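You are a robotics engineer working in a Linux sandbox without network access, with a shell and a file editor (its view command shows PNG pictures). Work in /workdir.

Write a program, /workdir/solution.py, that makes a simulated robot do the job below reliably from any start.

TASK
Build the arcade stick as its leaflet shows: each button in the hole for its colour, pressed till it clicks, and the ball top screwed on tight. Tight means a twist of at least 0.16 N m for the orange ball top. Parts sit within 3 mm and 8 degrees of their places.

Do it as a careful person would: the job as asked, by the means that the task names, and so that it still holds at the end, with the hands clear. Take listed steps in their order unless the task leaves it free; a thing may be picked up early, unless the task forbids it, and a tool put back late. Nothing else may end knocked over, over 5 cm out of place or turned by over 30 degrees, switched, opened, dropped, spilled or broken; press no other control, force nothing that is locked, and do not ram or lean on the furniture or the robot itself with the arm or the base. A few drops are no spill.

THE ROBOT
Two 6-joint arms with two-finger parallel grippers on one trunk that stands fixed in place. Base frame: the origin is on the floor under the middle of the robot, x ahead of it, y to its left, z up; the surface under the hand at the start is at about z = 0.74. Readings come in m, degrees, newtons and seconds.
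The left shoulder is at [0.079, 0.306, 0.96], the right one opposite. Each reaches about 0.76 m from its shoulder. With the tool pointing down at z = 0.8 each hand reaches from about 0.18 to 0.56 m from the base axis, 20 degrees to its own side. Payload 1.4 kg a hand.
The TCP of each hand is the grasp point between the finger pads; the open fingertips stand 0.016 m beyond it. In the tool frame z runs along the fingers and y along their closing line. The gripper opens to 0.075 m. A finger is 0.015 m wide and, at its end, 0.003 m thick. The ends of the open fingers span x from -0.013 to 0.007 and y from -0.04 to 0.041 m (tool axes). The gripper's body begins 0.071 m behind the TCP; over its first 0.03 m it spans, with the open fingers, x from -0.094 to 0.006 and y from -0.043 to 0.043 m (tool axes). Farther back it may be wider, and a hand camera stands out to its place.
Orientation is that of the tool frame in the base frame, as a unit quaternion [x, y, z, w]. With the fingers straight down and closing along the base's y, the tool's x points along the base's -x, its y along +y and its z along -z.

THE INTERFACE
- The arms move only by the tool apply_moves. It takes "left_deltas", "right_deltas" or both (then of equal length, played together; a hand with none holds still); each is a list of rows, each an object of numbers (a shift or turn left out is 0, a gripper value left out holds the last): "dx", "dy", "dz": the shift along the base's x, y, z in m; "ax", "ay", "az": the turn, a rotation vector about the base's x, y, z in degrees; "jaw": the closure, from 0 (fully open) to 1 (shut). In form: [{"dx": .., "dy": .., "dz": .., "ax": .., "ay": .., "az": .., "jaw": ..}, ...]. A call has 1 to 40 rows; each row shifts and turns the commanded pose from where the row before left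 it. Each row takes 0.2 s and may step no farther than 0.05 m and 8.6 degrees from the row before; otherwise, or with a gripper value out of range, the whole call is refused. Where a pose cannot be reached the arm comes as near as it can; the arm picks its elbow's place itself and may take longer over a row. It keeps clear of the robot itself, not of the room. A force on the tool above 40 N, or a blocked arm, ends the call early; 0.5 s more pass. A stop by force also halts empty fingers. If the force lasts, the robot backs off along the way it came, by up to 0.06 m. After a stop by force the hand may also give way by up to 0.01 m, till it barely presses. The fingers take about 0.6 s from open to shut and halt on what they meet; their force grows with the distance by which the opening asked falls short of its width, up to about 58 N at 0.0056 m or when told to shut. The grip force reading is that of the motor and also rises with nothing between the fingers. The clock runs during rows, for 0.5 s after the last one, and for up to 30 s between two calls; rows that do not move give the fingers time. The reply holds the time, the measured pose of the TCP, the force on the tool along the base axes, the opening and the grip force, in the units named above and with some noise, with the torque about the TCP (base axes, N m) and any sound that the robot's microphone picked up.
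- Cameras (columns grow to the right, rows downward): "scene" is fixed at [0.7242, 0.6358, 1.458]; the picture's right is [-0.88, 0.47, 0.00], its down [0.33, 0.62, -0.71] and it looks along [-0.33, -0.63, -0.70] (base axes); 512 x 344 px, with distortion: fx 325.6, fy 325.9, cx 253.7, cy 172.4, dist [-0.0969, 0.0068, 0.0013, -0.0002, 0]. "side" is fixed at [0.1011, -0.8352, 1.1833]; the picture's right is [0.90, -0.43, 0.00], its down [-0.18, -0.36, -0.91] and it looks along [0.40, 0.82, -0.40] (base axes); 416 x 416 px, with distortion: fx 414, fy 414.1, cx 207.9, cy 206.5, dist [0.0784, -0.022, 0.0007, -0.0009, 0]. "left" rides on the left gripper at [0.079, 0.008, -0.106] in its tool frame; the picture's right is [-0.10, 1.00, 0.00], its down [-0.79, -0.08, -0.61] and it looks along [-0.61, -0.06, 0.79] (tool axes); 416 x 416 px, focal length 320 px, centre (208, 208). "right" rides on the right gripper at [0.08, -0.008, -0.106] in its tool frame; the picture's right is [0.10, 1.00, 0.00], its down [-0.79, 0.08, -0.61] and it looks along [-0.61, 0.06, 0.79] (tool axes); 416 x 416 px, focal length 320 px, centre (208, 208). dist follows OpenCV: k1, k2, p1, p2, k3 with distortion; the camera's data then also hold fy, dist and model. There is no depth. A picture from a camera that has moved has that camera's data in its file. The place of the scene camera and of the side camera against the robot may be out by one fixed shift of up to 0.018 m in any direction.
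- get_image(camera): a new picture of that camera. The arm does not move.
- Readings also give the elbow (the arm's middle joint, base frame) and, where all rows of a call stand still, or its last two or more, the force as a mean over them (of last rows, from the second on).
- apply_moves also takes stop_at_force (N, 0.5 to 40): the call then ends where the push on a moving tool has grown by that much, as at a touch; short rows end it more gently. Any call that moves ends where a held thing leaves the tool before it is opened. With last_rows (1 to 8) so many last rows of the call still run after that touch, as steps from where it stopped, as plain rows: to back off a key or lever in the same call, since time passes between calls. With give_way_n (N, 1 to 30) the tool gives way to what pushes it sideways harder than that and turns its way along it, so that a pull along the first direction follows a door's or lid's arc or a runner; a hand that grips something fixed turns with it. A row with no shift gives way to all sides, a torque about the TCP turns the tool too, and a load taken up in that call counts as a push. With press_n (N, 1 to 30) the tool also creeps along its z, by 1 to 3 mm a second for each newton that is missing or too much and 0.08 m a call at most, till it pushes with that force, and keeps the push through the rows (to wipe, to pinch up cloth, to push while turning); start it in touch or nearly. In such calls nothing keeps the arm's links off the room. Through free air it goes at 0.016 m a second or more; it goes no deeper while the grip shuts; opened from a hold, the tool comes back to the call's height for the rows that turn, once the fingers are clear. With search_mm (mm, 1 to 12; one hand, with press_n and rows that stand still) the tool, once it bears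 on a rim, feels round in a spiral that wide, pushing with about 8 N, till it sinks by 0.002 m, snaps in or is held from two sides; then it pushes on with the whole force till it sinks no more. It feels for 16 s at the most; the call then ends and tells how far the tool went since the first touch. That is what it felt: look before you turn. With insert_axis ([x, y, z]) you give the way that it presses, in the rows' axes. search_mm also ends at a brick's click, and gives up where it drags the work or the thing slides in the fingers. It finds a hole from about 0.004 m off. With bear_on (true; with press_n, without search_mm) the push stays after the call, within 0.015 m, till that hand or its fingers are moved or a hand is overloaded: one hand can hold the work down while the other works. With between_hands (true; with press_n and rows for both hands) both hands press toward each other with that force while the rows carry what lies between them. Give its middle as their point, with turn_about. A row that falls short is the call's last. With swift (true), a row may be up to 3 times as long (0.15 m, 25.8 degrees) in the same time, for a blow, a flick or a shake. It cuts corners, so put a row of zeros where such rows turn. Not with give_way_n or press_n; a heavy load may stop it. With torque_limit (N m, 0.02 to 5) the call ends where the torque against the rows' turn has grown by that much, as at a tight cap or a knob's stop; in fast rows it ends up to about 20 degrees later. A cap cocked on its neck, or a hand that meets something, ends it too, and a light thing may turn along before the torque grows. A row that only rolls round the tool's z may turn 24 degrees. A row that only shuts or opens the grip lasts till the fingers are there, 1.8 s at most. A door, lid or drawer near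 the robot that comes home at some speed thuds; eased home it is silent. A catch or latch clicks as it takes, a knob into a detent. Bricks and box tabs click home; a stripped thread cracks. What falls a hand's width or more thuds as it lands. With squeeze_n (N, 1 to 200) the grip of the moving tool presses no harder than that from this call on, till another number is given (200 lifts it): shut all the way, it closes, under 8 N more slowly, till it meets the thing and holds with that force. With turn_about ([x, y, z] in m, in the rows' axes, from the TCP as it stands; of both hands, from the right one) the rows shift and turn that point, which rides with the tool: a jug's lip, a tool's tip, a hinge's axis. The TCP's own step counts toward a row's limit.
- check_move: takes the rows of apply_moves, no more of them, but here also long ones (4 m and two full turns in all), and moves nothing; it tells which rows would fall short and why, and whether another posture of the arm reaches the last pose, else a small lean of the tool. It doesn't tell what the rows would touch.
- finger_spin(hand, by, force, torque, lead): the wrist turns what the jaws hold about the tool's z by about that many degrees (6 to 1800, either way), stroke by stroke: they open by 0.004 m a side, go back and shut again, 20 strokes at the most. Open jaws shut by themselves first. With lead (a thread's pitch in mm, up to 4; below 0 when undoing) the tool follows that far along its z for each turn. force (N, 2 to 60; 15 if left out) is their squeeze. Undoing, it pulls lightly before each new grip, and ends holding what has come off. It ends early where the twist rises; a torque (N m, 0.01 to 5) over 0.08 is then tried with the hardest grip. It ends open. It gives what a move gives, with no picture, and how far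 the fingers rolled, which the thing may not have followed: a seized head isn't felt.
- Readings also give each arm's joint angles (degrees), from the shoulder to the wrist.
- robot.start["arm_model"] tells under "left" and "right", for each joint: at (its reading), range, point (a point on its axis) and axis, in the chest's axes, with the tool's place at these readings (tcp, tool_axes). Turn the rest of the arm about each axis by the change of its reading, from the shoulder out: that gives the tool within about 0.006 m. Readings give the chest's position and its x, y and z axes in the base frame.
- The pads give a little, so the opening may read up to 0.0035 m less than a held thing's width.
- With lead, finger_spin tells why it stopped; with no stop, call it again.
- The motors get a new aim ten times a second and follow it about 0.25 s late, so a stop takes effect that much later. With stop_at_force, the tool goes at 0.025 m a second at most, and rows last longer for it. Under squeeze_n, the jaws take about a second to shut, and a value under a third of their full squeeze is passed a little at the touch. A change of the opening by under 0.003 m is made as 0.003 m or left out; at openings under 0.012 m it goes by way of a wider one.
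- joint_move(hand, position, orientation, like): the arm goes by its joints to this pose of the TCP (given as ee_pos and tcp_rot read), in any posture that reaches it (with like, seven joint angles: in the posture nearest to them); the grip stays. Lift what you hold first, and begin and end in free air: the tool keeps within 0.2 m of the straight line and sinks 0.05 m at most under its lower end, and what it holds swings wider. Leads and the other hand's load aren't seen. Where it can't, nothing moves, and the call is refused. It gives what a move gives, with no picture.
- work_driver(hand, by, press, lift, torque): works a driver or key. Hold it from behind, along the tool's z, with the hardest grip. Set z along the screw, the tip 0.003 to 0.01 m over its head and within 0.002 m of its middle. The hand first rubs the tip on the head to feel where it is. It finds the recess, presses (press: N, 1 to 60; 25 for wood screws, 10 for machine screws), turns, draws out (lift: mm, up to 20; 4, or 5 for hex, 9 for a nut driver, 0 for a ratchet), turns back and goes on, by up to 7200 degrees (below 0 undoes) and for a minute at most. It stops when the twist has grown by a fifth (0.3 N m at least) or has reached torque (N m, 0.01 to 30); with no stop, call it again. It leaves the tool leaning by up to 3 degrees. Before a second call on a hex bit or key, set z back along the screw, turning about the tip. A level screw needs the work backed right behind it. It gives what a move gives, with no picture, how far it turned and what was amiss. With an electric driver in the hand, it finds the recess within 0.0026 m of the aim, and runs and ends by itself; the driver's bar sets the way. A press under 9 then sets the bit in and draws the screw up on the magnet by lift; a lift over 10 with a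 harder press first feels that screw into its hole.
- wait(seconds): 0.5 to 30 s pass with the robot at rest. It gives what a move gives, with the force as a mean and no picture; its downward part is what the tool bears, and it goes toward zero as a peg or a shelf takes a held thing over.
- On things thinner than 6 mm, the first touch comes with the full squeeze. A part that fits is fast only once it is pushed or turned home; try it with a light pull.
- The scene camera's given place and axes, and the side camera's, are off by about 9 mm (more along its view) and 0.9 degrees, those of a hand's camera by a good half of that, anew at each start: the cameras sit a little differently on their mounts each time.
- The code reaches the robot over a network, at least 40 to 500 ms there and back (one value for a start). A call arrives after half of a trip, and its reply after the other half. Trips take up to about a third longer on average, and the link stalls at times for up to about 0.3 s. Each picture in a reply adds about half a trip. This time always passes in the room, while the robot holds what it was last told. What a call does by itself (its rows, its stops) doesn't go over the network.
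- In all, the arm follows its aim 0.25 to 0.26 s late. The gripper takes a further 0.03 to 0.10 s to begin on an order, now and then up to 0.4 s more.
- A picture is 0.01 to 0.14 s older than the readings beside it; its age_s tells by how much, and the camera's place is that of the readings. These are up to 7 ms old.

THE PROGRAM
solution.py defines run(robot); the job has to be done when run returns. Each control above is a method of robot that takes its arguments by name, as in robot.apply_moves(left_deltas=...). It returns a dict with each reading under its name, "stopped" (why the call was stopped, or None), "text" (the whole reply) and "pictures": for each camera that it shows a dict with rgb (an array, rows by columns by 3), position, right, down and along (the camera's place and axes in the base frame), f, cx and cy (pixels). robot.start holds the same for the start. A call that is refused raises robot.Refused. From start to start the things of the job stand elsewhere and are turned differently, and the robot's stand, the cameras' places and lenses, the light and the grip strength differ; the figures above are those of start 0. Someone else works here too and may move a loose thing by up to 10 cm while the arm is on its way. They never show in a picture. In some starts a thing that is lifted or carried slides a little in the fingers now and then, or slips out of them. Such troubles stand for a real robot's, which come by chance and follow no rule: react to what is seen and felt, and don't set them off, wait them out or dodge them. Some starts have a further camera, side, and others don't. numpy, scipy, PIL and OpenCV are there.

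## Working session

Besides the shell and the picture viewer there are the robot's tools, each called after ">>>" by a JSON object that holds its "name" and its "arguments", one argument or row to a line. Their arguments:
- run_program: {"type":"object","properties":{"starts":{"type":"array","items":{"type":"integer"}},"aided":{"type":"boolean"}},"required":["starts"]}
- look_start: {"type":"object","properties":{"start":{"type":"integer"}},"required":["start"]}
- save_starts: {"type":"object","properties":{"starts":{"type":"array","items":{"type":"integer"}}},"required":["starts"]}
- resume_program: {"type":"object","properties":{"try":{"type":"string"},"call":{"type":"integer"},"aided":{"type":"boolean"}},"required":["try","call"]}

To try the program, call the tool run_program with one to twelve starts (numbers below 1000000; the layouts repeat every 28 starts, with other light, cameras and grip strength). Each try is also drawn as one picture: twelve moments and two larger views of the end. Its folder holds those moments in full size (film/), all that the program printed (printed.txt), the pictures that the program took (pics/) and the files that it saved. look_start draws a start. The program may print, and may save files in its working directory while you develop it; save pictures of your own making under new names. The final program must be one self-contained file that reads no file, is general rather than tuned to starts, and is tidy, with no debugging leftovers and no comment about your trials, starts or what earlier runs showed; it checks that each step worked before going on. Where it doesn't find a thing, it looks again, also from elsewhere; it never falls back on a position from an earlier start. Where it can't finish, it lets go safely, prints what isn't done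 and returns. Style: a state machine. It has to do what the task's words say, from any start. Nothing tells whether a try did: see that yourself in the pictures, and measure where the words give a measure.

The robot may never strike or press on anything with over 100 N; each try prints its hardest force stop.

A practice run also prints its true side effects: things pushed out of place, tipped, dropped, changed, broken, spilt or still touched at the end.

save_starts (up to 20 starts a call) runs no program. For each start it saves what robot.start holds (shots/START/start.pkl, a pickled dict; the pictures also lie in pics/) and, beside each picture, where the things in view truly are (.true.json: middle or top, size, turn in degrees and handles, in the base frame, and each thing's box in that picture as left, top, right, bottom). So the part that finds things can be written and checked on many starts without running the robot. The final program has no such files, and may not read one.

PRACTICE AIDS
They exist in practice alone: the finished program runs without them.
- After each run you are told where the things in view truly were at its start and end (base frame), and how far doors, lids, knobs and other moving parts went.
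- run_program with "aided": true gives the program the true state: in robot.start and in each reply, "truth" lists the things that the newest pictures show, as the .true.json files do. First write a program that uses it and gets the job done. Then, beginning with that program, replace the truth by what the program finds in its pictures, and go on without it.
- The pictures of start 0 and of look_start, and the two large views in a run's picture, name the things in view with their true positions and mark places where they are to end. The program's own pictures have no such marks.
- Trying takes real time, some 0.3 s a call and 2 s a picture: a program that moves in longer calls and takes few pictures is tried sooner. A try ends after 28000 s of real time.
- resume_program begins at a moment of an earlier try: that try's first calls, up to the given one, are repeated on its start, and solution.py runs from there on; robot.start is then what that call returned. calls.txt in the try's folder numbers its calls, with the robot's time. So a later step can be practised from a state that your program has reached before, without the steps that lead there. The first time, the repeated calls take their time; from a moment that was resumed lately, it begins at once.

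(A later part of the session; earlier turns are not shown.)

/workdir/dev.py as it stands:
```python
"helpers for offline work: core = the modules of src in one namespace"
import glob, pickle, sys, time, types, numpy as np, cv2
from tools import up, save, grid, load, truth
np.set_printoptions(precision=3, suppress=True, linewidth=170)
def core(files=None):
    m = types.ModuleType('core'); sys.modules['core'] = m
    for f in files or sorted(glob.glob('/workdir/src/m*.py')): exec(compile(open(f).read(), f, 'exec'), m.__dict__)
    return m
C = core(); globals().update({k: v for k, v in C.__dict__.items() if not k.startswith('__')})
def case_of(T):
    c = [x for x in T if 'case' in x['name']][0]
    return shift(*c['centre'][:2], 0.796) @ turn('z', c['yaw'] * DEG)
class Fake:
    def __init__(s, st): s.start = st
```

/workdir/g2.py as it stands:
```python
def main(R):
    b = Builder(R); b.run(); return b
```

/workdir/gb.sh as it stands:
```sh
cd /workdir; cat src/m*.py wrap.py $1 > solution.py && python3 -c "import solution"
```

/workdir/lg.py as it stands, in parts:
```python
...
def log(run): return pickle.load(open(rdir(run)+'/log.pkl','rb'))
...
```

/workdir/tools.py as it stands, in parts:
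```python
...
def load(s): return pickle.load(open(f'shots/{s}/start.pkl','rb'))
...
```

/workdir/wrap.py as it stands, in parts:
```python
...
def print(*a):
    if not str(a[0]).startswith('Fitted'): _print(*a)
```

```bash
cd /workdir && sh gb.sh g2.py && cat lg.py
```

```text
from dev import *
import json
SHARED = STEPS + [BIG_BUTTON, SMALL_BUTTON, COVER, WASHER, BALL, REST, BIG_BUTTON.head, SMALL_BUTTON.head]
def rdir(run):
    run=str(run); return sorted(glob.glob('/workdir/runs/%s*'%run if '_' not in run else '/workdir/runs/'+run))[0]
def log(run): return pickle.load(open(rdir(run)+'/log.pkl','rb'))
def extra(r): return [l.split('; the commanded')[0] for l in r['text'].split('\n') if not l.startswith(('clock','left_','right_','chest')) and 'joints allow' not in l]
import functools,os
@functools.cache
def picmap(run):
    F=sorted((f for f in glob.glob(rdir(run)+'/pics/*.png') if not os.path.basename(f).startswith('000')),key=lambda f:int(os.path.basename(f).split('_')[0]))
    N=[int(l.split()[0]) for l in open(rdir(run)+'/calls.txt') if 'get_image' in l]
    return dict(zip(N[::-1],F[::-1]))
def picture(run,i):
    f=picmap(run)[i]; return dict(json.load(open(f[:-3]+'json')),rgb=cv2.imread(f)[...,::-1].copy())
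def pics(run,idx,k=1,crop=None,cols=4,name='v/a.png',gamma=0.7):
    ims=[]
    for i in idx:
        im=picture(run,i)['rgb']
        if crop: im=im[crop[1]:crop[3],crop[0]:crop[2]]
        im=(255*(up(im,k)/255.).clip(0,1)**gamma).astype(np.uint8); cv2.putText(im,str(i),(4,16),0,0.6,(255,255,0),2); ims.append(im)
    save(name,grid(ims,cols))
class FakeArm:
    def __init__(s,m): s.m=m
    def mount(s): return s.m
def fits(run,a=0,b=10**6):
    F=[d for d in pickle.load(open(rdir(run)+'/fits.pkl','rb')) if a<=d['i']<=b]; P={}
    for d in F:
        P.setdefault(d['i'],None); P[d['i']]=P[d['i']] or picture(run,d['i'])
        v=View(P[d['i']]); v.pose=d['pose']; v.opening=d['opening']; v.arm=FakeArm(invert(d['tool'])@d['pose'])
        v.hide((carry(d['tool'],p) for p in hand_pieces(v.opening)),1); d['view']=v; d['shape']=SHARED[d['shape']]
    return F
def draw(v,shape,pose,size=300,txt='',half=None,dots=True):
    P=v.project(carry(pose,shape.hull())).clip(0,415); c=(P.min(0)+P.max(0))/2; half=half or max((P.max(0)-P.min(0)).max()*0.75,12); k=size/2/half
    M=np.array([[k,0,size/2-k*c[0]],[0,k,size/2-k*c[1]]]); im=cv2.warpAffine(v.rgb,M,(size,size),flags=cv2.INTER_CUBIC)
    im=(255*(im/max(np.percentile(im,98),1)).clip(0,1)**0.7).astype(np.uint8)
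    if dots:
      for u in seen_edges(v,shape,pose)[1]: cv2.circle(im,tuple(np.rint((M@np.r_[u,1])*8).astype(int)),8,(255,0,255),-1,shift=3)
    im=np.ascontiguousarray(im[::-1,::-1]); cv2.putText(im,txt,(3,14),0,0.45,(0,255,255),1); return im
def showfits(F,size=220,cols=7,name='v/a.png',**k):
    save(name,grid([draw(d['view'],d['shape'],d['seen'],size,'%d %s s%.2f u%.1f'%(d['i'],d['state'][:4],d['score'],d['surprise']),**k) for d in F],cols))
import io
class Up(pickle.Unpickler):
    def persistent_load(s,k): return s.link if k=='link' else getattr(C,k) if isinstance(k,str) else SHARED[k]
def thaw(b,link): u=Up(io.BytesIO(b)); u.link=link; return u.load()
def snap(run,call):
    "the builder at the last snapshot at or before the call"
    S=pickle.load(open(rdir(run)+'/snaps.pkl','rb')); L=log(run); link=Link(Fake(L[0][2]))
    key=[k for k in S if k[0]!='terrain' and k[0]<=call][-1]
    for x in L[1:key[0]+1]: link.state.update(x[2])
    b=Builder.__new__(Builder); b.__dict__.update(thaw(S[key],link))
    if b.bench.terrain is not None: b.bench.terrain=thaw(S['terrain',b.bench.terrain],link)
    b.L,b.run_name=L,run; return b
def view_at(b,i):
    side=b.L[i][1]['camera']
    for x in b.L[1:i]: b.link.state.update(x[2])
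    v=View(picture(b.run_name,i),b.hands[SIDES.index(side)].arm); v.n=i; return v
if __name__=='__main__':
    cmd,run,a,b=sys.argv[1],sys.argv[2],int(sys.argv[3]),int(sys.argv[4])
    if cmd=='fits':
        F=fits(run,a,b); best={}
        for d in F:
            if d['i'] not in best or d['score']>best[d['i']]['score']: best[d['i']]=d
        showfits(F if len(F)<=14 else list(best.values())[:28])
    if cmd=='pics': pics(run,[i for i in range(a,b+1) if i in picmap(run)][:12])
    if cmd=='calls':
        L=log(run); off=int(sys.argv[5]) if len(sys.argv)>5 else 0
        for i in range(a,b+1):
            n,k,r=L[i-off]
            if n=='apply_moves':
                h='left' if 'left_deltas' in k else 'right'; rows=k[h+'_deltas']
                print(i,h[0],len(rows),'d',np.round([1e3*sum(x[c] for x in rows) for c in ('dx','dy','dz')],1),'jaw %.2f'%rows[0]['jaw'] if 'jaw' in rows[0] else '','p',np.round(np.array(r.get(h+'_ee_pos',0))*1e3,1),'F',r.get(h+'_wrist_force'),'Tz',r.get(h+'_ft_torque',[0]*3)[2],'w %.1f'%(1e3*r.get(h+'_gripper_width',0)),*extra(r))
            else: print(i,n,*extra(r)[:1]*(n!='get_image'))
```

>>> {"name": "run_program", "arguments": {
  "starts": [0],
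  "aided": true
}}

```text
start 0: the program ran to its end; ended at 1187 s after 531 calls; force stops 0; side effects: none; picture: runs/027_start0/film.png
truly, at the start (base frame, m): grey arcade stick case middle [0.509, -0.104, 0.789], turned -93.0 degrees; black shaft cover middle [0.661, 0.073, 0.755], turned -107.0 degrees; white dust washer middle [0.583, 0.175, 0.755], turned -90.0 degrees; wooden palm rest middle [0.439, 0.281, 0.748], turned -1.0 degrees; red arcade button middle [0.356, -0.301, 0.756], turned 46.0 degrees; yellow arcade button middle [0.593, 0.372, 0.756], turned -7.0 degrees; green arcade button middle [0.417, -0.379, 0.756], turned -136.0 degrees; blue arcade button middle [0.417, -0.476, 0.756], turned 83.0 degrees; green arcade button middle [0.295, 0.099, 0.756], turned -25.0 degrees; blue arcade button middle [0.604, -0.377, 0.756], turned -157.0 degrees; red arcade button middle [0.512, -0.377, 0.756], turned -20.0 degrees; yellow arcade button middle [0.398, 0.125, 0.756], turned -175.0 degrees; small white arcade button middle [0.344, -0.201, 0.756], turned 179.0 degrees; small purple arcade button middle [0.748, 0.136, 0.756], turned -99.0 degrees; orange ball top middle [0.664, 0.144, 0.756], turned -2.0 degrees; black pickup middle [0.43, -0.54, 0.757], turned -90.0 degrees
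truly, at the end (base frame, m): grey arcade stick case middle [0.509, -0.104, 0.789], turned -93.0 degrees; black shaft cover middle [0.528, -0.01, 0.811], turned -123.0 degrees; white dust washer middle [0.528, -0.01, 0.797], turned -105.0 degrees; wooden palm rest middle [0.434, -0.101, 0.804], turned -93.0 degrees; red arcade button middle [0.531, -0.1, 0.791], turned -38.0 degrees; yellow arcade button middle [0.487, -0.221, 0.791], turned -76.0 degrees; green arcade button middle [0.539, -0.183, 0.791], turned 161.0 degrees; blue arcade button middle [0.499, -0.14, 0.791], turned 74.0 degrees; green arcade button middle [0.489, -0.098, 0.791], turned -123.0 degrees; blue arcade button middle [0.528, -0.224, 0.791], turned -120.0 degrees; red arcade button middle [0.497, -0.181, 0.791], turned 31.0 degrees; yellow arcade button middle [0.541, -0.142, 0.791], turned -180.0 degrees; small white arcade button middle [0.592, 0.016, 0.791], turned -147.0 degrees; small purple arcade button middle [0.589, -0.048, 0.791], turned -159.0 degrees; orange ball top middle [0.529, -0.01, 0.845], turned -14.0 degrees; black pickup middle [0.43, -0.54, 0.757], turned -90.0 degrees
The arcade stick is built.
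calls 529 clock 1186 real 420 setbacks {} off: []; worst of the rest 1.5
```

View /workdir/runs/027_start0/film.png

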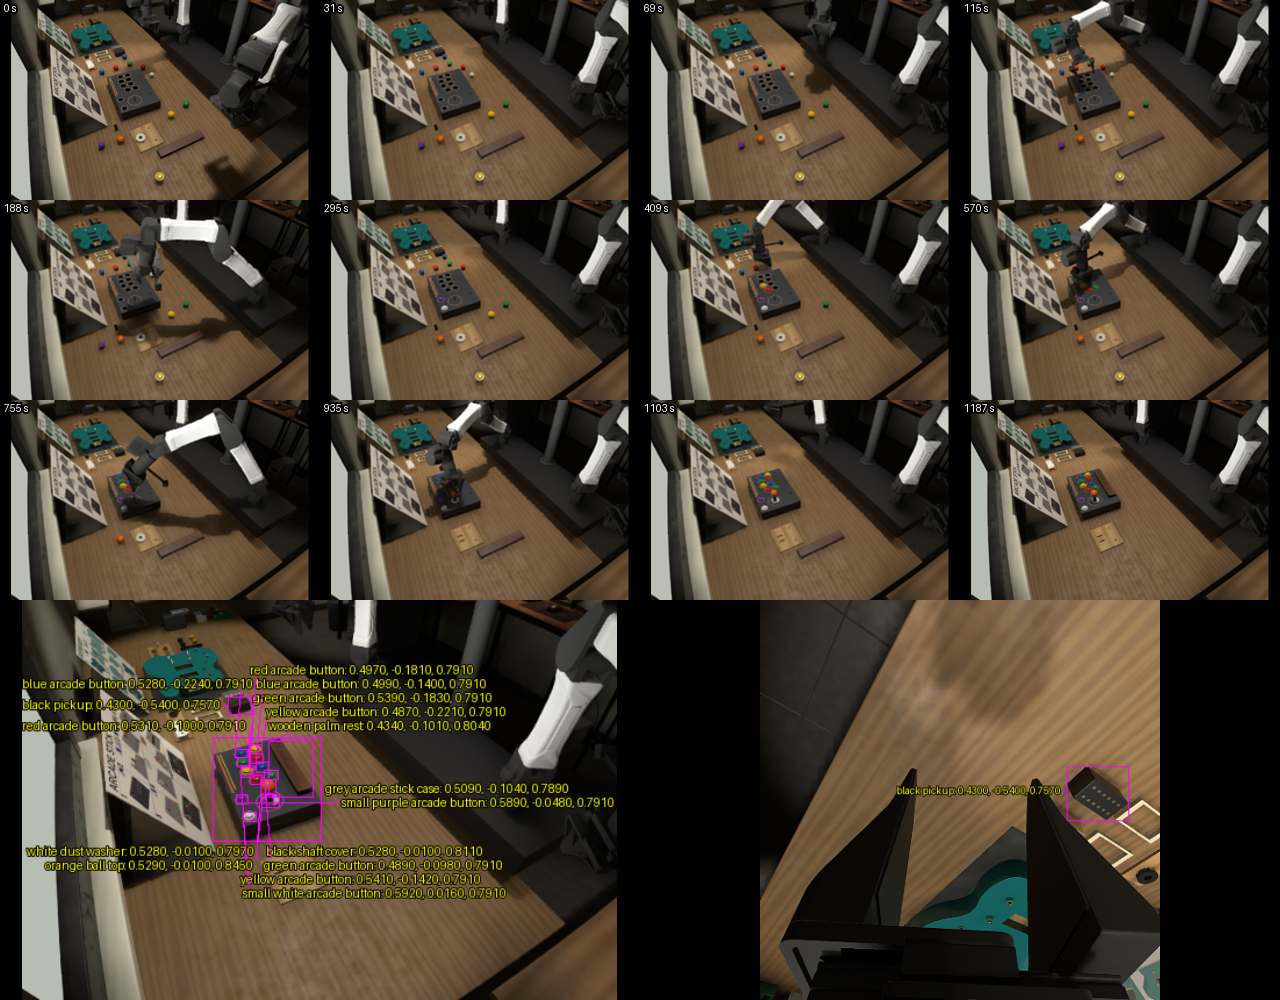

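```bash
cd /workdir; tail -62 runs/027_start0/trace.txt; ls runs/027_start0
```

```text
256-265 pick 5s 0.78/0.6 0.79/1.3 0.78/1.4 
265-273 bring 5s 0.64/1.5 
274    colour blue True [-0.54  0.57] 0.21
274    colour blue True [-0.54  0.57] 0.23
273-274 inspect 0s 0.78/1.4 0.79/1.6 
274-278 press 3s  
278-278 choose 0s  === red button 
278-278 plan 1s  right cost 3.0 lean 0 direct
278-287 pick 4s 0.82/0.8 0.81/1.0 0.80/1.1 
287-295 bring 4s 0.49/1.0 
296    colour red True [ 1.2  -0.19] 0.14
296    colour red True [ 1.14 -0.23] 0.15
295-296 inspect 1s 0.72/1.1 0.75/2.3 
296-300 press 2s  
300-300 choose 0s  === yellow button 
300-300 plan 5s  left cost 7.7 lean 15 spot
300-310 pick 7s 0.75/0.6 0.72/1.3 0.61/0.7 
310-316 hand_over 5s 0.55/1.0 
316-316 choose 0s  === yellow button 
316-316 plan 2s  right cost 2.4 lean 0 direct
316-327 pick 7s 0.67/0.7 0.52/0.6 0.42/0.8 
327-335 bring 5s 0.57/2.3 
336    colour yellow True [ 0.24 -1.65] 0.68
336    colour yellow True [ 0.24 -1.65] 0.68
335-336 inspect 1s 0.85/0.5 0.85/1.5 
336-340 press 2s  
340-340 choose 0s  === shaft cover 
340-345 study 5s 0.06/1.7 0.07/2.6 0.28/1.7 0.37/1.0 0.83/1.4 0.59/1.0 
345-345 plan 2s  left cost 9.8 lean 40 direct
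345-354 pick 5s 0.78/0.5 0.79/1.3 0.71/1.1 
354-363 bring 6s 0.59/1.5 
364    colour black True [ 0.   -0.08] -0.93
364    colour black True [ 0.   -0.08] -0.93
363-364 inspect 1s 0.64/1.1 0.64/1.6 
364-364 choose 0s  === dust washer 
364-368 study 3s 0.88/0.7 0.79/0.6 0.65/4.1 0.20/2.1 
368-368 plan 1s  left cost 7.7 lean 25 direct
368-377 pick 5s 0.75/1.2 0.78/2.4 0.77/2.3 
377-387 bring 10s 0.05/1.2 0.57/2.8 
388    colour white True [ 0.02 -0.08] 0.90
388    colour white True [ 0.02 -0.08] 0.90
387-388 inspect 1s 0.72/1.6 0.73/1.7 
388-388 choose 0s  === ball top 
388-396 study 6s 0.71/1.3 0.68/1.4 0.67/1.1 0.70/0.7 0.71/0.9 0.68/0.7 
396-396 plan 1s  left cost 9.2 lean 35 direct
396-407 pick 5s 0.61/1.3 0.59/1.4 0.64/0.6 0.67/1.3 
407-415 bring 7s 0.63/0.9 
416    colour orange True [ 0.74 -0.84] -0.24
416    colour orange True [ 0.74 -0.84] -0.24
415-416 inspect 0s 0.75/0.4 0.75/1.6 
498    colour orange True [ 0.73 -0.96] -0.44
498    colour orange True [ 0.73 -0.96] -0.44
416-498 screw 82s 0.82/0.6 0.82/1.7 
498-498 choose 0s  === palm rest 
498-505 study 5s 0.86/1.1 
505-505 plan 16s  left cost 15.3 lean 20 direct
505-514 pick 7s 0.72/2.7 0.63/1.8 0.70/3.0 
514-523 bring 8s 0.82/0.7 
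524    colour brown True [ 0.41 -0.36] -0.03
524    colour brown True [ 0.41 -0.36] -0.82
523-524 inspect 0s 0.75/3.6 0.80/2.6 
524-529 finish 3s  
calls.txt
film
film.png
fits.pkl
log.pkl
pics
printed.txt
snaps.pkl
solution.py
trace.txt
```

```bash
cd /workdir && python3 lg.py calls 027 416 424 | cut -c1-230; python3 lg.py calls 027 470 498 | cut -c1-260
```

```text
416 get_image
417 l 40 d [-336.5  529.1   94.7]  p [ 186.2  517.6 1000.9] F [0.8, 1.1, 1.1] Tz 0.04 w 47.2
418 r 39 d [ 346.3  491.7 -100. ] jaw 0.27 p [526.7 -13.9 902.3] F [0.3, 0.4, -0.7] Tz 0.01 w 55.4
419 get_image
420 r 22 d [  0.5   1.6 -52.6]  p [528.9 -11.7 851.3] F [-0.3, -0.1, 0.6] Tz -0.01 w 55.4
421 r 8 d [ 2.6 -1.2  3.1]  p [530.  -12.  852.2] F [-0.4, 0.4, 0.6] Tz 0.0 w 55.4
422 r 1 d [0. 0. 0.] jaw 1.00 p [530.3 -12.2 852.4] F [0.7, -0.1, 1.4] Tz -0.04 w 33.1
423 r 29 d [-4.4  3.3  0.1]  p [526.9 -10.  852.4] F [3.0, 1.5, -0.4] Tz 0.05 w 32.9
424 r 1 d [ 0.8 -0.6  1.9]  p [527.1 -10.3 852.2] F [0.6, 0.3, 0.7] Tz -0.02 w 32.9
470 r 1 d [0. 0. 0.] jaw 0.27 p [526.2  -9.8 850.8] F [0.5, 0.0, 0.0] Tz 0.02 w 55.3
471 r 15 d [ 4.4 -3.7 -0.6]  p [529.9 -12.4 852.1] F [0.7, 0.1, 0.9] Tz 0.01 w 55.3
472 r 1 d [0. 0. 0.] jaw 1.00 p [530.1 -11.9 851.2] F [0.2, -1.2, 1.2] Tz -0.01 w 33.1
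473 r 29 d [-4.4  3.3  0.1]  p [526.2  -9.4 850.6] F [-0.8, -0.8, -0.3] Tz 0.02 w 33.1
474 r 1 d [0.1 0.  0.1]  p [526.3  -9.5 851. ] F [0.8, 0.0, 0.2] Tz -0.02 w 33.1
475 r 1 d [0. 0. 0.] jaw 0.27 p [526.3  -9.5 850.9] F [0.3, 0.4, 0.4] Tz 0.01 w 55.3
476 r 15 d [ 4.3 -3.3 -0.2]  p [529.2 -10.9 852.7] F [2.4, 0.9, 1.5] Tz -0.05 w 55.3
477 r 1 d [0. 0. 0.] jaw 1.00 p [530.2 -12.4 851.8] F [1.1, 0.7, 1.2] Tz -0.03 w 32.9
478 r 29 d [-4.4  3.3  0.1]  p [526.2  -9.  851. ] F [-2.0, -2.1, -0.5] Tz 0.04 w 32.8
479 r 1 d [0.1 0.4 0.5]  p [526.2  -9.  851.2] F [-2.0, -2.8, 0.1] Tz 0.0 w 32.8
480 r 1 d [0. 0. 0.] jaw 0.27 p [526.9  -9.  852. ] F [-1.3, -0.7, -0.5] Tz 0.03 w 54.7
481 r 15 d [ 4.3 -3.7 -0.6]  p [529.4 -12.2 852.9] F [2.6, 0.0, 0.1] Tz 0.01 w 54.7
482 r 1 d [0. 0. 0.] jaw 1.00 p [530.3 -12.3 849.3] F [-0.1, -0.5, 0.2] Tz -0.02 w 33.5
483 r 29 d [-4.4  3.3  0.1]  p [525.8  -9.  849.6] F [-0.9, -1.0, 0.5] Tz 0.19 w 32.9
484 r 1 d [-0.3  0.4 -0.9]  p [526.2  -9.4 849.8] F [-0.1, -0.4, 0.2] Tz -0.01 w 32.9
485 r 1 d [0. 0. 0.] jaw 0.27 p [526.1  -9.4 849.7] F [0.5, 0.3, -0.4] Tz 0.01 w 54.9
486 r 15 d [ 4.7 -3.7  0.8]  p [529.4 -12.8 852.4] F [-1.7, -0.8, -0.1] Tz -0.01 w 54.9
487 r 1 d [0. 0. 0.] jaw 1.00 p [530.8 -12.9 849.5] F [2.9, 0.6, 2.0] Tz 0.03 w 33.3
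488 r 29 d [-4.4  3.3  0.1]  p [527.4 -13.5 847.8] F [0.7, 0.1, 0.0] Tz -0.07 w 32.9 stopped in row 9 (right hand): the torque grew by the amount asked
489 r 1 d [0. 0. 0.]  p [527.5 -13.5 848. ] F [-0.2, 0.3, 0.2] Tz -0.03 w 32.8
490 r 1 d [0. 0. 0.] jaw 0.27 p [527.8 -13.3 849. ] F [0.1, -0.5, -0.3] Tz -0.01 w 54.7
491 joint_move
492 r 4 d [2.7 0.6 1.4]  p [530.3 -12.4 852.4] F [2.3, 1.4, 0.0] Tz -0.01 w 54.7
493 r 1 d [0. 0. 0.] jaw 1.00 p [530.7 -12.1 849.6] F [0.6, -0.3, 0.1] Tz 0.02 w 32.9
494 r 29 d [-4.4  3.3  0.1]  p [529.9 -11.1 849.4] F [-0.5, 0.0, -0.8] Tz -0.03 w 33.1 stopped in row 4 (right hand): the torque grew by the amount asked
495 r 1 d [0. 0. 0.]  p [529.9 -11.1 849.5] F [1.2, -0.2, -0.1] Tz -0.03 w 33.1
496 r 1 d [0. 0. 0.] jaw 0.27 p [529.6 -10.9 849.3] F [0.1, -0.1, 0.4] Tz 0.01 w 55.1
497 r 6 d [-0.1  0.2 49.9]  p [529.1 -10.2 899.9] F [-2.7, -0.7, -0.1] Tz -0.02 w 55.1
498 get_image
```

```bash
cd /workdir && python3 - <<'E'
from lg import *
L=log('027')
for t in L[-1][2]['truth']: print(t)
print(L[-1][2].keys())
E
```

```text
{'name': 'grey arcade stick case', 'centre': [0.509, -0.104, 0.789], 'size': [0.3, 0.2, 0.098], 'yaw': -93.0, 'tilt': 0, 'foot_top_z': [0.74, 0.838]}
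{'name': 'black shaft cover', 'centre': [0.528, -0.01, 0.811], 'size': [0.014, 0.014, 0.031], 'yaw': -123.0, 'tilt': 0, 'foot_top_z': [0.796, 0.827]}
{'name': 'white dust washer', 'centre': [0.528, -0.01, 0.797], 'size': [0.042, 0.042, 0.002], 'yaw': -105.0, 'tilt': 0, 'foot_top_z': [0.796, 0.798]}
{'name': 'wooden palm rest', 'centre': [0.434, -0.101, 0.804], 'size': [0.22, 0.04, 0.017], 'yaw': -93.0, 'tilt': 0, 'foot_top_z': [0.796, 0.813]}
{'name': 'red arcade button', 'centre': [0.531, -0.1, 0.791], 'size': [0.034, 0.034, 0.033], 'yaw': -38.0, 'tilt': 0, 'foot_top_z': [0.774, 0.807]}
{'name': 'yellow arcade button', 'centre': [0.487, -0.221, 0.791], 'size': [0.034, 0.034, 0.033], 'yaw': -76.0, 'tilt': 0, 'foot_top_z': [0.774, 0.807]}
{'name': 'green arcade button', 'centre': [0.539, -0.183, 0.791], 'size': [0.034, 0.034, 0.033], 'yaw': 161.0, 'tilt': 0, 'foot_top_z': [0.774, 0.807]}
{'name': 'blue arcade button', 'centre': [0.499, -0.14, 0.791], 'size': [0.034, 0.034, 0.033], 'yaw': 74.0, 'tilt': 0, 'foot_top_z': [0.774, 0.807]}
{'name': 'green arcade button', 'centre': [0.489, -0.098, 0.791], 'size': [0.034, 0.034, 0.033], 'yaw': -123.0, 'tilt': 0, 'foot_top_z': [0.774, 0.807]}
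{'name': 'blue arcade button', 'centre': [0.528, -0.224, 0.791], 'size': [0.034, 0.034, 0.033], 'yaw': -120.0, 'tilt': 0, 'foot_top_z': [0.774, 0.807]}
{'name': 'red arcade button', 'centre': [0.497, -0.181, 0.791], 'size': [0.034, 0.034, 0.033], 'yaw': 31.0, 'tilt': 0, 'foot_top_z': [0.774, 0.807]}
{'name': 'yellow arcade button', 'centre': [0.541, -0.142, 0.791], 'size': [0.034, 0.034, 0.033], 'yaw': -180.0, 'tilt': 0, 'foot_top_z': [0.774, 0.807]}
{'name': 'small white arcade button', 'centre': [0.592, 0.016, 0.791], 'size': [0.028, 0.028, 0.033], 'yaw': -147.0, 'tilt': 0, 'foot_top_z': [0.774, 0.807]}
{'name': 'small purple arcade button', 'centre': [0.589, -0.048, 0.791], 'size': [0.028, 0.028, 0.033], 'yaw': -159.0, 'tilt': 0, 'foot_top_z': [0.774, 0.807]}
{'name': 'orange ball top', 'centre': [0.529, -0.01, 0.845], 'size': [0.034, 0.034, 0.033], 'yaw': -14.0, 'tilt': 0, 'foot_top_z': [0.828, 0.861]}
{'name': 'black pickup', 'centre': [0.43, -0.54, 0.757], 'size': [0.038, 0.07, 0.034], 'yaw': -90.0, 'tilt': 0, 'foot_top_z': [0.74, 0.774]}
dict_keys(['stopped', 'text', 'taken', 'truth', 'pictures'])
```

```bash
cd /workdir && cat > g3.py <<'E'
def run(robot):
    L = pickle.load(open('/workdir/runs/027_start0/log.pkl', 'rb'))
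    fwd, back = L[483][1]['right_deltas'], L[486][1]['right_deltas']
    def yaw():
        T = robot.get_image(camera='scene')['truth']; b = next(t for t in T if 'ball' in t['name']); c = next(t for t in T if 'case' in t['name']); return b['yaw'], b['centre'][2], c['yaw']
    print(yaw(), fwd[3], len(fwd))
    for sq in (12, 12, 20, 200, 200):
        robot.apply_moves(right_deltas=[{'jaw': 1}], squeeze_n=sq); out = []
        for k in range(0, 29, 2):
            r = robot.apply_moves(right_deltas=fwd[k:k + 2])
            out.append('%d:%.2f/%d%s' % (r['right_joint angles'][6], r['right_ft_torque'][2], yaw()[0], r.get('heard') or ''))
            if r['stopped']: print(r['stopped']); return
        print(sq, r['right_grip_force'], ' '.join(out), yaw())
        robot.apply_moves(right_deltas=[{'jaw': 0.27}]); robot.apply_moves(right_deltas=back)
E
sh gb.sh g3.py
```

```text
(no output)
```

>>> {"name": "resume_program", "arguments": {
  "try": "027_start0",
  "call": 481,
  "aided": true
}}

```text
start 0: the program ran to its end; ended at 1124 s after 88 calls; force stops 0; side effects: none; picture: runs/028_start0/film.png
truly, at the start (base frame, m): grey arcade stick case middle [0.509, -0.104, 0.789], turned -93.0 degrees; black shaft cover middle [0.661, 0.073, 0.755], turned -107.0 degrees; white dust washer middle [0.583, 0.175, 0.755], turned -90.0 degrees; wooden palm rest middle [0.439, 0.281, 0.748], turned -1.0 degrees; red arcade button middle [0.356, -0.301, 0.756], turned 46.0 degrees; yellow arcade button middle [0.593, 0.372, 0.756], turned -7.0 degrees; green arcade button middle [0.417, -0.379, 0.756], turned -136.0 degrees; blue arcade button middle [0.417, -0.476, 0.756], turned 83.0 degrees; green arcade button middle [0.295,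 0.099, 0.756], turned -25.0 degrees; blue arcade button middle [0.604, -0.377, 0.756], turned -157.0 degrees; red arcade button middle [0.512, -0.377, 0.756], turned -20.0 degrees; yellow arcade button middle [0.398, 0.125, 0.756], turned -175.0 degrees; small white arcade button middle [0.344, -0.201, 0.756], turned 179.0 degrees; small purple arcade button middle [0.748, 0.136, 0.756], turned -99.0 degrees; orange ball top middle [0.664, 0.144, 0.756], turned -2.0 degrees; black pickup middle [0.43, -0.54, 0.757], turned -90.0 degrees
truly, at the end (base frame, m): grey arcade stick case middle [0.509, -0.104, 0.789], turned -93.0 degrees; black shaft cover middle [0.528, -0.01, 0.811], turned -123.0 degrees; white dust washer middle [0.528, -0.01, 0.797], turned -105.0 degrees; wooden palm rest middle [0.439, 0.281, 0.748], turned -1.0 degrees; red arcade button middle [0.531, -0.1, 0.791], turned -38.0 degrees; yellow arcade button middle [0.487, -0.221, 0.791], turned -76.0 degrees; green arcade button middle [0.539, -0.183, 0.791], turned 161.0 degrees; blue arcade button middle [0.499, -0.14, 0.791], turned 74.0 degrees; green arcade button middle [0.489, -0.098, 0.791], turned -123.0 degrees; blue arcade button middle [0.528, -0.224, 0.791], turned -120.0 degrees; red arcade button middle [0.497, -0.181, 0.791], turned 31.0 degrees; yellow arcade button middle [0.541, -0.142, 0.791], turned -180.0 degrees; small white arcade button middle [0.592, 0.016, 0.791], turned -147.0 degrees; small purple arcade button middle [0.589, -0.048, 0.791], turned -159.0 degrees; orange ball top middle [0.529, -0.01, 0.845], turned -22.0 degrees; lever parts board middle [0.555, 0.174, 0.747], turned -91.0 degrees
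(84.0, 0.845, -93.0) {'dx': -0.0003, 'dy': -0.0, 'dz': -0.0001, 'ax': -0.05, 'ay': -0.02, 'az': -4.0} 29
12 9.4 -54:0.02/81 -45:0.08/72 -36:0.07/64 -28:0.01/57 -20:0.03/48 -13:0.03/40 -5:0.00/32 1:0.03/25 9:0.08/16 16:0.05/8 24:0.07/1 32:0.17/-6 40:0.08/-7 50:0.06/-7 54:0.21/-8 (-8.0, 0.845, -93.0)
12 13.6 -53:0.20/-9 -44:0.08/-9 -35:0.15/-9 -28:0.23/-12 -20:0.24/-17 -13:0.28/-17 -5:0.14/-17 1:0.23/-17 8:0.23/-21 16:0.23/-22 24:0.16/-22 33:0.10/-22 41:0.17/-22 50:0.24/-22 55:0.14/-22 (-22.0, 0.845, -93.0)
stopped in row 2 (right hand): the held thing left the tool; the commanded pose is now the measured one
```

```bash
cd /workdir && cat > g3.py <<'E'
def run(robot):
    L = pickle.load(open('/workdir/runs/027_start0/log.pkl', 'rb'))
    fwd, back = L[483][1]['right_deltas'], L[486][1]['right_deltas']
    def yaw():
        T = robot.get_image(camera='scene')['truth']; b = next(t for t in T if 'ball' in t['name']); c = next(t for t in T if 'case' in t['name']); return b['yaw'], b['centre'][2], c['yaw']
    for sq in (12, 200, 200):
        r = robot.apply_moves(right_deltas=[{'jaw': 1}], squeeze_n=sq); out = []
        print(r['right_ee_pos'], r['right_gripper_width'], r['right_grip_force'])
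        for k in ([0] if sq == 12 else range(0, 29)):
            r = robot.apply_moves(right_deltas=fwd[k:k + 1] if sq > 12 else fwd)
            T = np.mean([robot.wait(seconds=0.5)['right_ft_torque'][2] for _ in range(3)])
            out.append('%d:%.2f/%d%s' % (r['right_joint angles'][6], T, yaw()[0], r.get('heard') or ''))
            if r['stopped'] or r.get('heard'): print(r['stopped'], ' '.join(out), yaw()); return
        print(sq, r['right_grip_force'], ' '.join(out), yaw())
        robot.apply_moves(right_deltas=[{'jaw': 0.27}]); robot.apply_moves(right_deltas=[{k: -v for k, v in x.items()} for x in fwd[::-1]])
E
sh gb.sh g3.py
```

```text
(no output)
```

>>> {"name": "resume_program", "arguments": {
  "try": "027_start0",
  "call": 481,
  "aided": true
}}

```text
start 0: the program ran to its end; ended at 1191 s after 141 calls; force stops 0; side effects: none; picture: runs/029_start0/film.png
truly, at the start (base frame, m): grey arcade stick case middle [0.509, -0.104, 0.789], turned -93.0 degrees; black shaft cover middle [0.661, 0.073, 0.755], turned -107.0 degrees; white dust washer middle [0.583, 0.175, 0.755], turned -90.0 degrees; wooden palm rest middle [0.439, 0.281, 0.748], turned -1.0 degrees; red arcade button middle [0.356, -0.301, 0.756], turned 46.0 degrees; yellow arcade button middle [0.593, 0.372, 0.756], turned -7.0 degrees; green arcade button middle [0.417, -0.379, 0.756], turned -136.0 degrees; blue arcade button middle [0.417, -0.476, 0.756], turned 83.0 degrees; green arcade button middle [0.295, 0.099, 0.756], turned -25.0 degrees; blue arcade button middle [0.604, -0.377, 0.756], turned -157.0 degrees; red arcade button middle [0.512, -0.377, 0.756], turned -20.0 degrees; yellow arcade button middle [0.398, 0.125, 0.756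], turned -175.0 degrees; small white arcade button middle [0.344, -0.201, 0.756], turned 179.0 degrees; small purple arcade button middle [0.748, 0.136, 0.756], turned -99.0 degrees; orange ball top middle [0.664, 0.144, 0.756], turned -2.0 degrees; black pickup middle [0.43, -0.54, 0.757], turned -90.0 degrees
truly, at the end (base frame, m): grey arcade stick case middle [0.509, -0.104, 0.789], turned -93.0 degrees; black shaft cover middle [0.528, -0.01, 0.811], turned -123.0 degrees; white dust washer middle [0.528, -0.01, 0.797], turned -105.0 degrees; wooden palm rest middle [0.439, 0.281, 0.748], turned -1.0 degrees; red arcade button middle [0.531, -0.1, 0.791], turned -38.0 degrees; yellow arcade button middle [0.486, -0.221, 0.791], turned -76.0 degrees; green arcade button middle [0.539, -0.183, 0.791], turned 161.0 degrees; blue arcade button middle [0.499, -0.14, 0.791], turned 74.0 degrees; green arcade button middle [0.489, -0.098, 0.791], turned -123.0 degrees; blue arcade button middle [0.528, -0.223, 0.791], turned -120.0 degrees; red arcade button middle [0.497, -0.181, 0.791], turned 31.0 degrees; yellow arcade button middle [0.541, -0.142, 0.791], turned -180.0 degrees; small white arcade button middle [0.592, 0.016, 0.791], turned -147.0 degrees; small purple arcade button middle [0.589, -0.048, 0.791], turned -159.0 degrees; orange ball top middle [0.529, -0.01, 0.845], turned -22.0 degrees; lever parts board middle [0.555, 0.174, 0.747], turned -91.0 degrees
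[0.5305, -0.0123, 0.8493] 0.0335 13.1
12 10.2 54:0.08/-8 (-8.0, 0.845, -93.0)
[0.5297, -0.0107, 0.8521] 0.0328 58.1
stopped in row 1 (right hand): the held thing left the tool; the commanded pose is now the measured one -58:0.11/-8 -54:0.12/-11 -50:0.19/-15 -45:0.28/-19 -42:0.26/-22 -39:0.61/-22 -35:0.45/-22 -30:0.36/-22 -27:0.39/-22 -22:0.27/-22 -19:0.58/-22 -17:0.88/-22 -15:1.17/-23 -11:1.14/-23 -5:0.60/-22 -1:0.52/-22 2:0.56/-22 5:0.81/-22 8:0.98/-23 10:1.12/-23 13:1.13/-23 17:1.21/-23 25:0.48/-22 29:0.66/-22 31:0.94/-23 40:0.00/-22 (-22.0, 0.845, -93.0)
```

```bash
cd /workdir; cat src/m3_plan.py
```

```text
# ---------------------------------------------------------------------------------------------
# Keeping clear of things

def finger_surface():
    """Points on a finger (mm), each with the room that it needs."""
    points = []
    for z in (16, 10, 3, -5, -14, -24, -36, -50, -64):
        far = np.interp(z, (-70, -20, 10, 16), (-64, -30.3, -11, -7))
        thick = np.interp(z, (-50, -28, -16, 8, 16), (23, 14.5, 8.6, 3.8, 3))
        room = np.interp(z, (-50, 3), (5, 0))
        for t in np.linspace(0, 1, int((6.5 - far) / (7 + room * 2)) + 2):
            x = 6.5 + t * (far - 6.5)
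            points.append((x, thick + t * (min(thick, 6) - thick), z, room))
            if t in (0, 1):
                points.append((x, 0, z, room))
    return np.array(points)


FINGER_SURFACE = finger_surface()
FINGER_ROOM = 12 * MM      # by which the fingers open wider than a part
BODY_BALLS = np.array([(x, y, -94, 33) for x in (-72, -44, -16) for y in (-28, 28)]
                      + [(-44, 0, -135, 55), (20, 0, -120, 14), (45, 0, -116, 12), (62, 0, -112, 12)]) * MM


def hand_balls(arm, opening):
    """Balls (x, y, z, radius) in the tool's frame that cover the hand and its camera."""
    fingers = [np.c_[points, FINGER_SURFACE[:, 3] * MM]
               for points in finger_points(FINGER_SURFACE[:, :3], opening)]
    return np.vstack(fingers + [BODY_BALLS, np.r_[arm.mount()[:3, 3], 15 * MM]])


def link_balls(arm, q):
    """Balls along the forearm and the wrist, for a stack of joint readings."""
    elbow, forearm, wrist = np.moveaxis(arm.chain.joint_places(q), -2, 0)
    places = np.stack([elbow + t * (forearm - elbow) for t in np.linspace(0, 1, 5)] + [wrist], -2)
    return places, np.full(6, 55 * MM)


def clearance(arm, q, balls, solids, limit=20 * MM):
    """For each of a stack of joint readings, the least room between arm and things, up to limit."""
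    links, link_radii = link_balls(arm, q)
    points = np.concatenate([carry(arm.true_pose(q), balls[:, :3]), links], 1)
    radii = np.r_[balls[:, 3], link_radii]
    room = np.minimum((points[..., 2] - radii).min(1) - TABLE, limit)
    low, high = (points - radii[:, None]).min(1), (points + radii[:, None]).max(1)
    for solid in solids:
        corners = solid.corners()
        near = ((low < corners.max(0) + limit) & (high > corners.min(0) - limit)).all(1) & (room > -5 * MM)
        if near.any():
            room[near] = np.minimum(room[near], (solid.distance(points[near]) - radii).min(1))
    return room


def between(arm, first, last, spacing):
    """Joint readings from first (left out) to last, no farther apart than spacing at the hand."""
    travel = abs(last - first) @ [0.6, 0.6, 0.4, 0.25, 0.2, 0.12]
    return np.linspace(first, last, int(travel / spacing) + 2)[1:]


def find_path(arm, start, goal, balls, solids):
    """Joint readings that lead clear of all things from start to goal; or None."""
    ends = clearance(arm, np.array([start, goal]), balls, solids)
    needed = ends.min() - 1.5 * MM

    def free(first, last):
        steps = between(arm, first, last, 12 * MM)
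        way = np.minimum(np.arange(1, len(steps) + 1), np.arange(len(steps))[::-1]) * 2 * MM
        return (clearance(arm, steps, balls, solids) >= np.minimum(needed + way, 18 * MM)).all()

    def ways_out(q):
        pose = arm.true_pose(q)
        inward = unit((arm.chain.base - pose[:3, 3]) * [1, 1, 0])
        steps = [(up * UP + back * inward) * MM
                 for up, back in ((40, 0), (40, 40), (80, 20), (80, 80), (0, 60), (130, 130))]
        options = arm.joints_for(np.array([shift(*step) @ pose for step in steps]))
        return [q] + [option for option in options[arm.slack(options) > DEG] if free(q, option)]

    if free(start, goal):
        corners = [start, goal]
    else:
        pairs = sorted(itertools.product(enumerate(ways_out(start)), enumerate(ways_out(goal))),
                       key=lambda pair: pair[0][0] + pair[1][0])
        routes = [[a, b] for (_, a), (_, b) in pairs]
        for (_, a), (_, b) in pairs:
            heading = -(a[0] + b[0]) / 2
            high = arm.chain.base + [0.3 * np.cos(heading), 0.3 * np.sin(heading), 1.0]
            routes.append([a, arm.joints_for(tool_pose(high, heading, 10 * DEG)), b])
        route = next((r for r in routes if all(map(free, r, r[1:]))), None)
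        if route is None:
            return None
        corners = [start] + route + [goal]
    return np.vstack([between(arm, a, b, 45 * MM) for a, b in zip(corners, corners[1:])
                      if a is not b])


def vantages(arm, balls, solids, target, nearest, count, seed):
    """Tool poses, unlike each other, from which the camera sees the target from close by."""
    rng, n = np.random.default_rng(seed), 4000
    headings = bearing(target - arm.chain.base) + rng.uniform(-80, 80, n) * DEG
    tools = (tool_pose(np.zeros(3), headings, rng.uniform(-35, 40, n) * DEG)
             @ turn('x', rng.uniform(-15, 15, n) * DEG))
    cameras, distances = tools @ arm.mount(), nearest + rng.uniform(0, 0.6, n) ** 2
    aims = unit(cameras[:, :3, 2] - 0.3 * cameras[:, :3, 1])
    tools[:, :3, 3] = (target + rng.normal(size=(n, 3)) * [1, 1, 0] * distances[:, None] / 10
                       - aims * distances[:, None] - cameras[:, :3, 3])
    q = arm.joints_for(tools)
    good = np.flatnonzero((arm.slack(q) > 4 * DEG) & (aims[:, 2] < -0.4))
    good = good[np.argsort(distances[good])][:800]
    good = good[clearance(arm, q[good], balls, solids, 40 * MM) > 35 * MM][:300]
    if not len(good):
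        return []
    q = q[good] * [3, 2, 2, 1, 1.5, 0.7]
    chosen = [length(q - q.mean(0)).argmin()]
    while len(chosen) < min(count, len(q)):
        chosen.append(length(q[:, None] - q[chosen]).min(1).argmax())
    return list(tools[good[chosen]])


# ---------------------------------------------------------------------------------------------
# Choosing how to move a part

HOVER = 50 * MM
TRANSFER_COST = 5.0


def on_table(pose):
    return pose[..., 2, 3] < TABLE + CASE_HEIGHT - 12 * MM


def way_up(tool):
    """The direction in which the hand comes to a part and leaves: over the case, straight up."""
    return unit(UP - tool[..., :3, 2] * on_table(tool)[..., None])


def posture_costs(arm, tools, opening, solids, care=0.0):
    """What speaks against each of a stack of tool poses; care is the extra weight of their lean."""
    costs = np.full(len(tools), np.inf)
    index = np.flatnonzero(tilt_of(tools) > np.pi - 63 * DEG)
    if len(index):
        index = index[arm.slack(arm.joints_for(tools[index])) > DEG]
    if not len(index):
        return costs
    rises = way_up(tools[index]) * np.array([0, 0.4, 1])[:, None, None] * HOVER
    q = arm.joints_for(rigid(np.eye(3), rises) @ tools[index])
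    slack = arm.slack(q).min(0)
    room = clearance(arm, q.reshape(-1, 6), hand_balls(arm, opening), solids, 12 * MM).reshape(3, -1).min(0)
    lean = np.pi - tilt_of(tools[index])
    costs[index] = (3 * np.maximum(1 - slack / (8 * DEG), 0) ** 2 + 8 * (1 - room / (12 * MM)) ** 2
                    + (lean / (40 * DEG)) ** 2 + care * (lean / (30 * DEG)) ** 2
                    + ((q[0, :, 4] - np.pi / 2) / (45 * DEG)) ** 2 + (q[0, :, 5] / (100 * DEG)) ** 2
                    + np.where((room < -0.5 * MM) | (slack < 0), np.inf, 0))
    for pose in arm.shunned:
        costs += 6 * (length(step_between(pose, tools) / np.repeat([30 * MM, 20 * DEG], 3)) < 1)
    return costs


def holding_costs(arm, shape, pose, solids, care=0.0):
    """For each grasp, what speaks against holding a part so at this pose, and the tool's pose."""
    if isinstance(shape, Turned):
        favoured = UP if 45 * DEG < tilt_of(pose) < 135 * DEG else pose[:3, 3] - arm.chain.base
        pose = pose @ turn('z', bearing(favoured @ pose[:3, :3]))
    slants = shape.slants if on_table(pose) else np.zeros(1)
    slanted = shift(*shape.middle) @ turn('x', slants) @ shift(*-shape.middle)
    tools = ((pose @ shape.likes)[:, None] @ slanted).reshape(-1, 1, 4, 4) @ shape.grasps
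    costs = posture_costs(arm, tools.reshape(-1, 4, 4), shape.width + FINGER_ROOM, solids, care)
    costs = costs.reshape(tools.shape[:2]) + np.tile(abs(slants) / (2 * DEG), len(shape.likes))[:, None]
    best = costs.argmin(0), np.arange(len(shape.grasps))
    return costs[best], tools[best]


@dataclass
class Transfer:
    """One arm takes a part with the tool at a pose, and brings it to a spot or else to its seat."""
    cost: float
    arm: Arm
    take: np.ndarray
    spot: np.ndarray


def plan_transfer(arms, step, pose, seat, find_spots, solids, direct=True):
    """The first transfer on the cheapest way from where a part is to its seat.

    The way may lead over spots: poses at which the part is set down and taken anew. Unless
    direct is true, it has to lead over one at which the part stands upright.
    """
    shape = step.shape

    def options(pose, care=0.0):
        costs, tools = zip(*(holding_costs(arm, shape, pose, solids, care) for arm in arms))
        return np.concatenate(costs), np.concatenate(tools)

    taking, takes = options(pose)
    grasping = np.tile(shape.grasp_costs, len(arms))
    seating = options(seat, step.care)[0] + grasping
    onward, goals = seating + (0 if direct else np.inf), np.full(len(seating), -1)
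    spots = find_spots() if (taking + onward).min() > taking.min() + seating.min() + TRANSFER_COST + 1 else []
    if spots:
        resting = np.array([options(spot)[0] for spot in spots])
        trusted = np.array([[direct or tilt_of(spot) < DEG] for spot in spots])
        for _ in range(3):
            remaining = (resting + np.where(trusted, np.minimum(seating, onward), onward)).min(1)
            by_spot = resting + grasping + TRANSFER_COST + remaining[:, None]
            better = by_spot.min(0) < onward
            onward[better], goals[better] = by_spot.min(0)[better], by_spot.argmin(0)[better]
    k = (taking + onward).argmin()
    return Transfer(taking[k] + onward[k], arms[k // len(shape.grasps)], takes[k],
                    spots[goals[k]] if goals[k] >= 0 else None)


def plan_delivery(arm, part, goals, solids, care=0.0):
    """The best pose of the tool at which the part that it holds is at one of the goals; or None."""
    likes = part.shape.likes
    if isinstance(part.shape, Turned):
        likes = (likes[:, None] @ turn('z', np.arange(5) * 3 * DEG)).reshape(-1, 4, 4)
    tools = (np.reshape(goals, (-1, 1, 4, 4)) @ likes @ invert(part.guess.pose)).reshape(-1, 4, 4)
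    costs = posture_costs(arm, tools, part.shape.width + FINGER_ROOM, solids, care)
    return tools[costs.argmin()] if np.isfinite(costs).any() else None


def tools_about(arm, point, beyond, pitches):
    """Tool poses (pitches x headings, clockwise) that have a point so far beyond their TCP."""
    headings = bearing(point - arm.chain.base) + np.arange(108, -109, -4) * DEG
    return tool_pose(point, headings, np.array(pitches)[:, None] * DEG) @ shift(z=-beyond)


def plan_touch(arms, point, beyond, opening, solids):
    """The arm and the tool's pose, as upright as may be, with which to get at a point; or None.

    The first of the arms is preferred.
    """
    plans = []
    for arm in arms:
        tools = tools_about(arm, point, beyond, range(-30, 61, 5))[:, ::3].reshape(-1, 4, 4)
        costs = posture_costs(arm, tools, opening, solids, care=2) + 2 * (arm is not arms[0])
        plans += [(costs.min(), arm, tools[costs.argmin()])] * bool(np.isfinite(costs).any())
    return min(plans, key=lambda plan: plan[0])[1:] if plans else None


def plan_stroke(arms, centre, opening, solids):
    """The arm and the tool's poses for the best clockwise stroke round a ball; or None."""
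    plans = []
    for arm in arms:
        for tools in tools_about(arm, centre, 7 * MM, range(-12, 50, 6)):
            costs = posture_costs(arm, tools, opening, solids)
            runs, _ = ndimage.label(costs < 5.5)
            run = runs == np.bincount(runs, runs > 0).argmax()
            if runs.any() and run.sum() > 8:
                plans.append((min(run.sum(), 40) / (2 + costs[run].mean()), arm, tools[run][-40:]))
    return max(plans, key=lambda plan: plan[0])[1:] if plans else None


def dragged(case, way):
    """About where the case ends when it is slid over the table by its shaft."""
    for _ in range(8):
        lever = case[:3, :2] @ STICK
        spin = np.cross(lever, way / 8) / (0.14 ** 2 + lever @ lever)
        case = displaced(case, np.r_[way / 8 - np.cross(spin, lever), spin])
    return case
```

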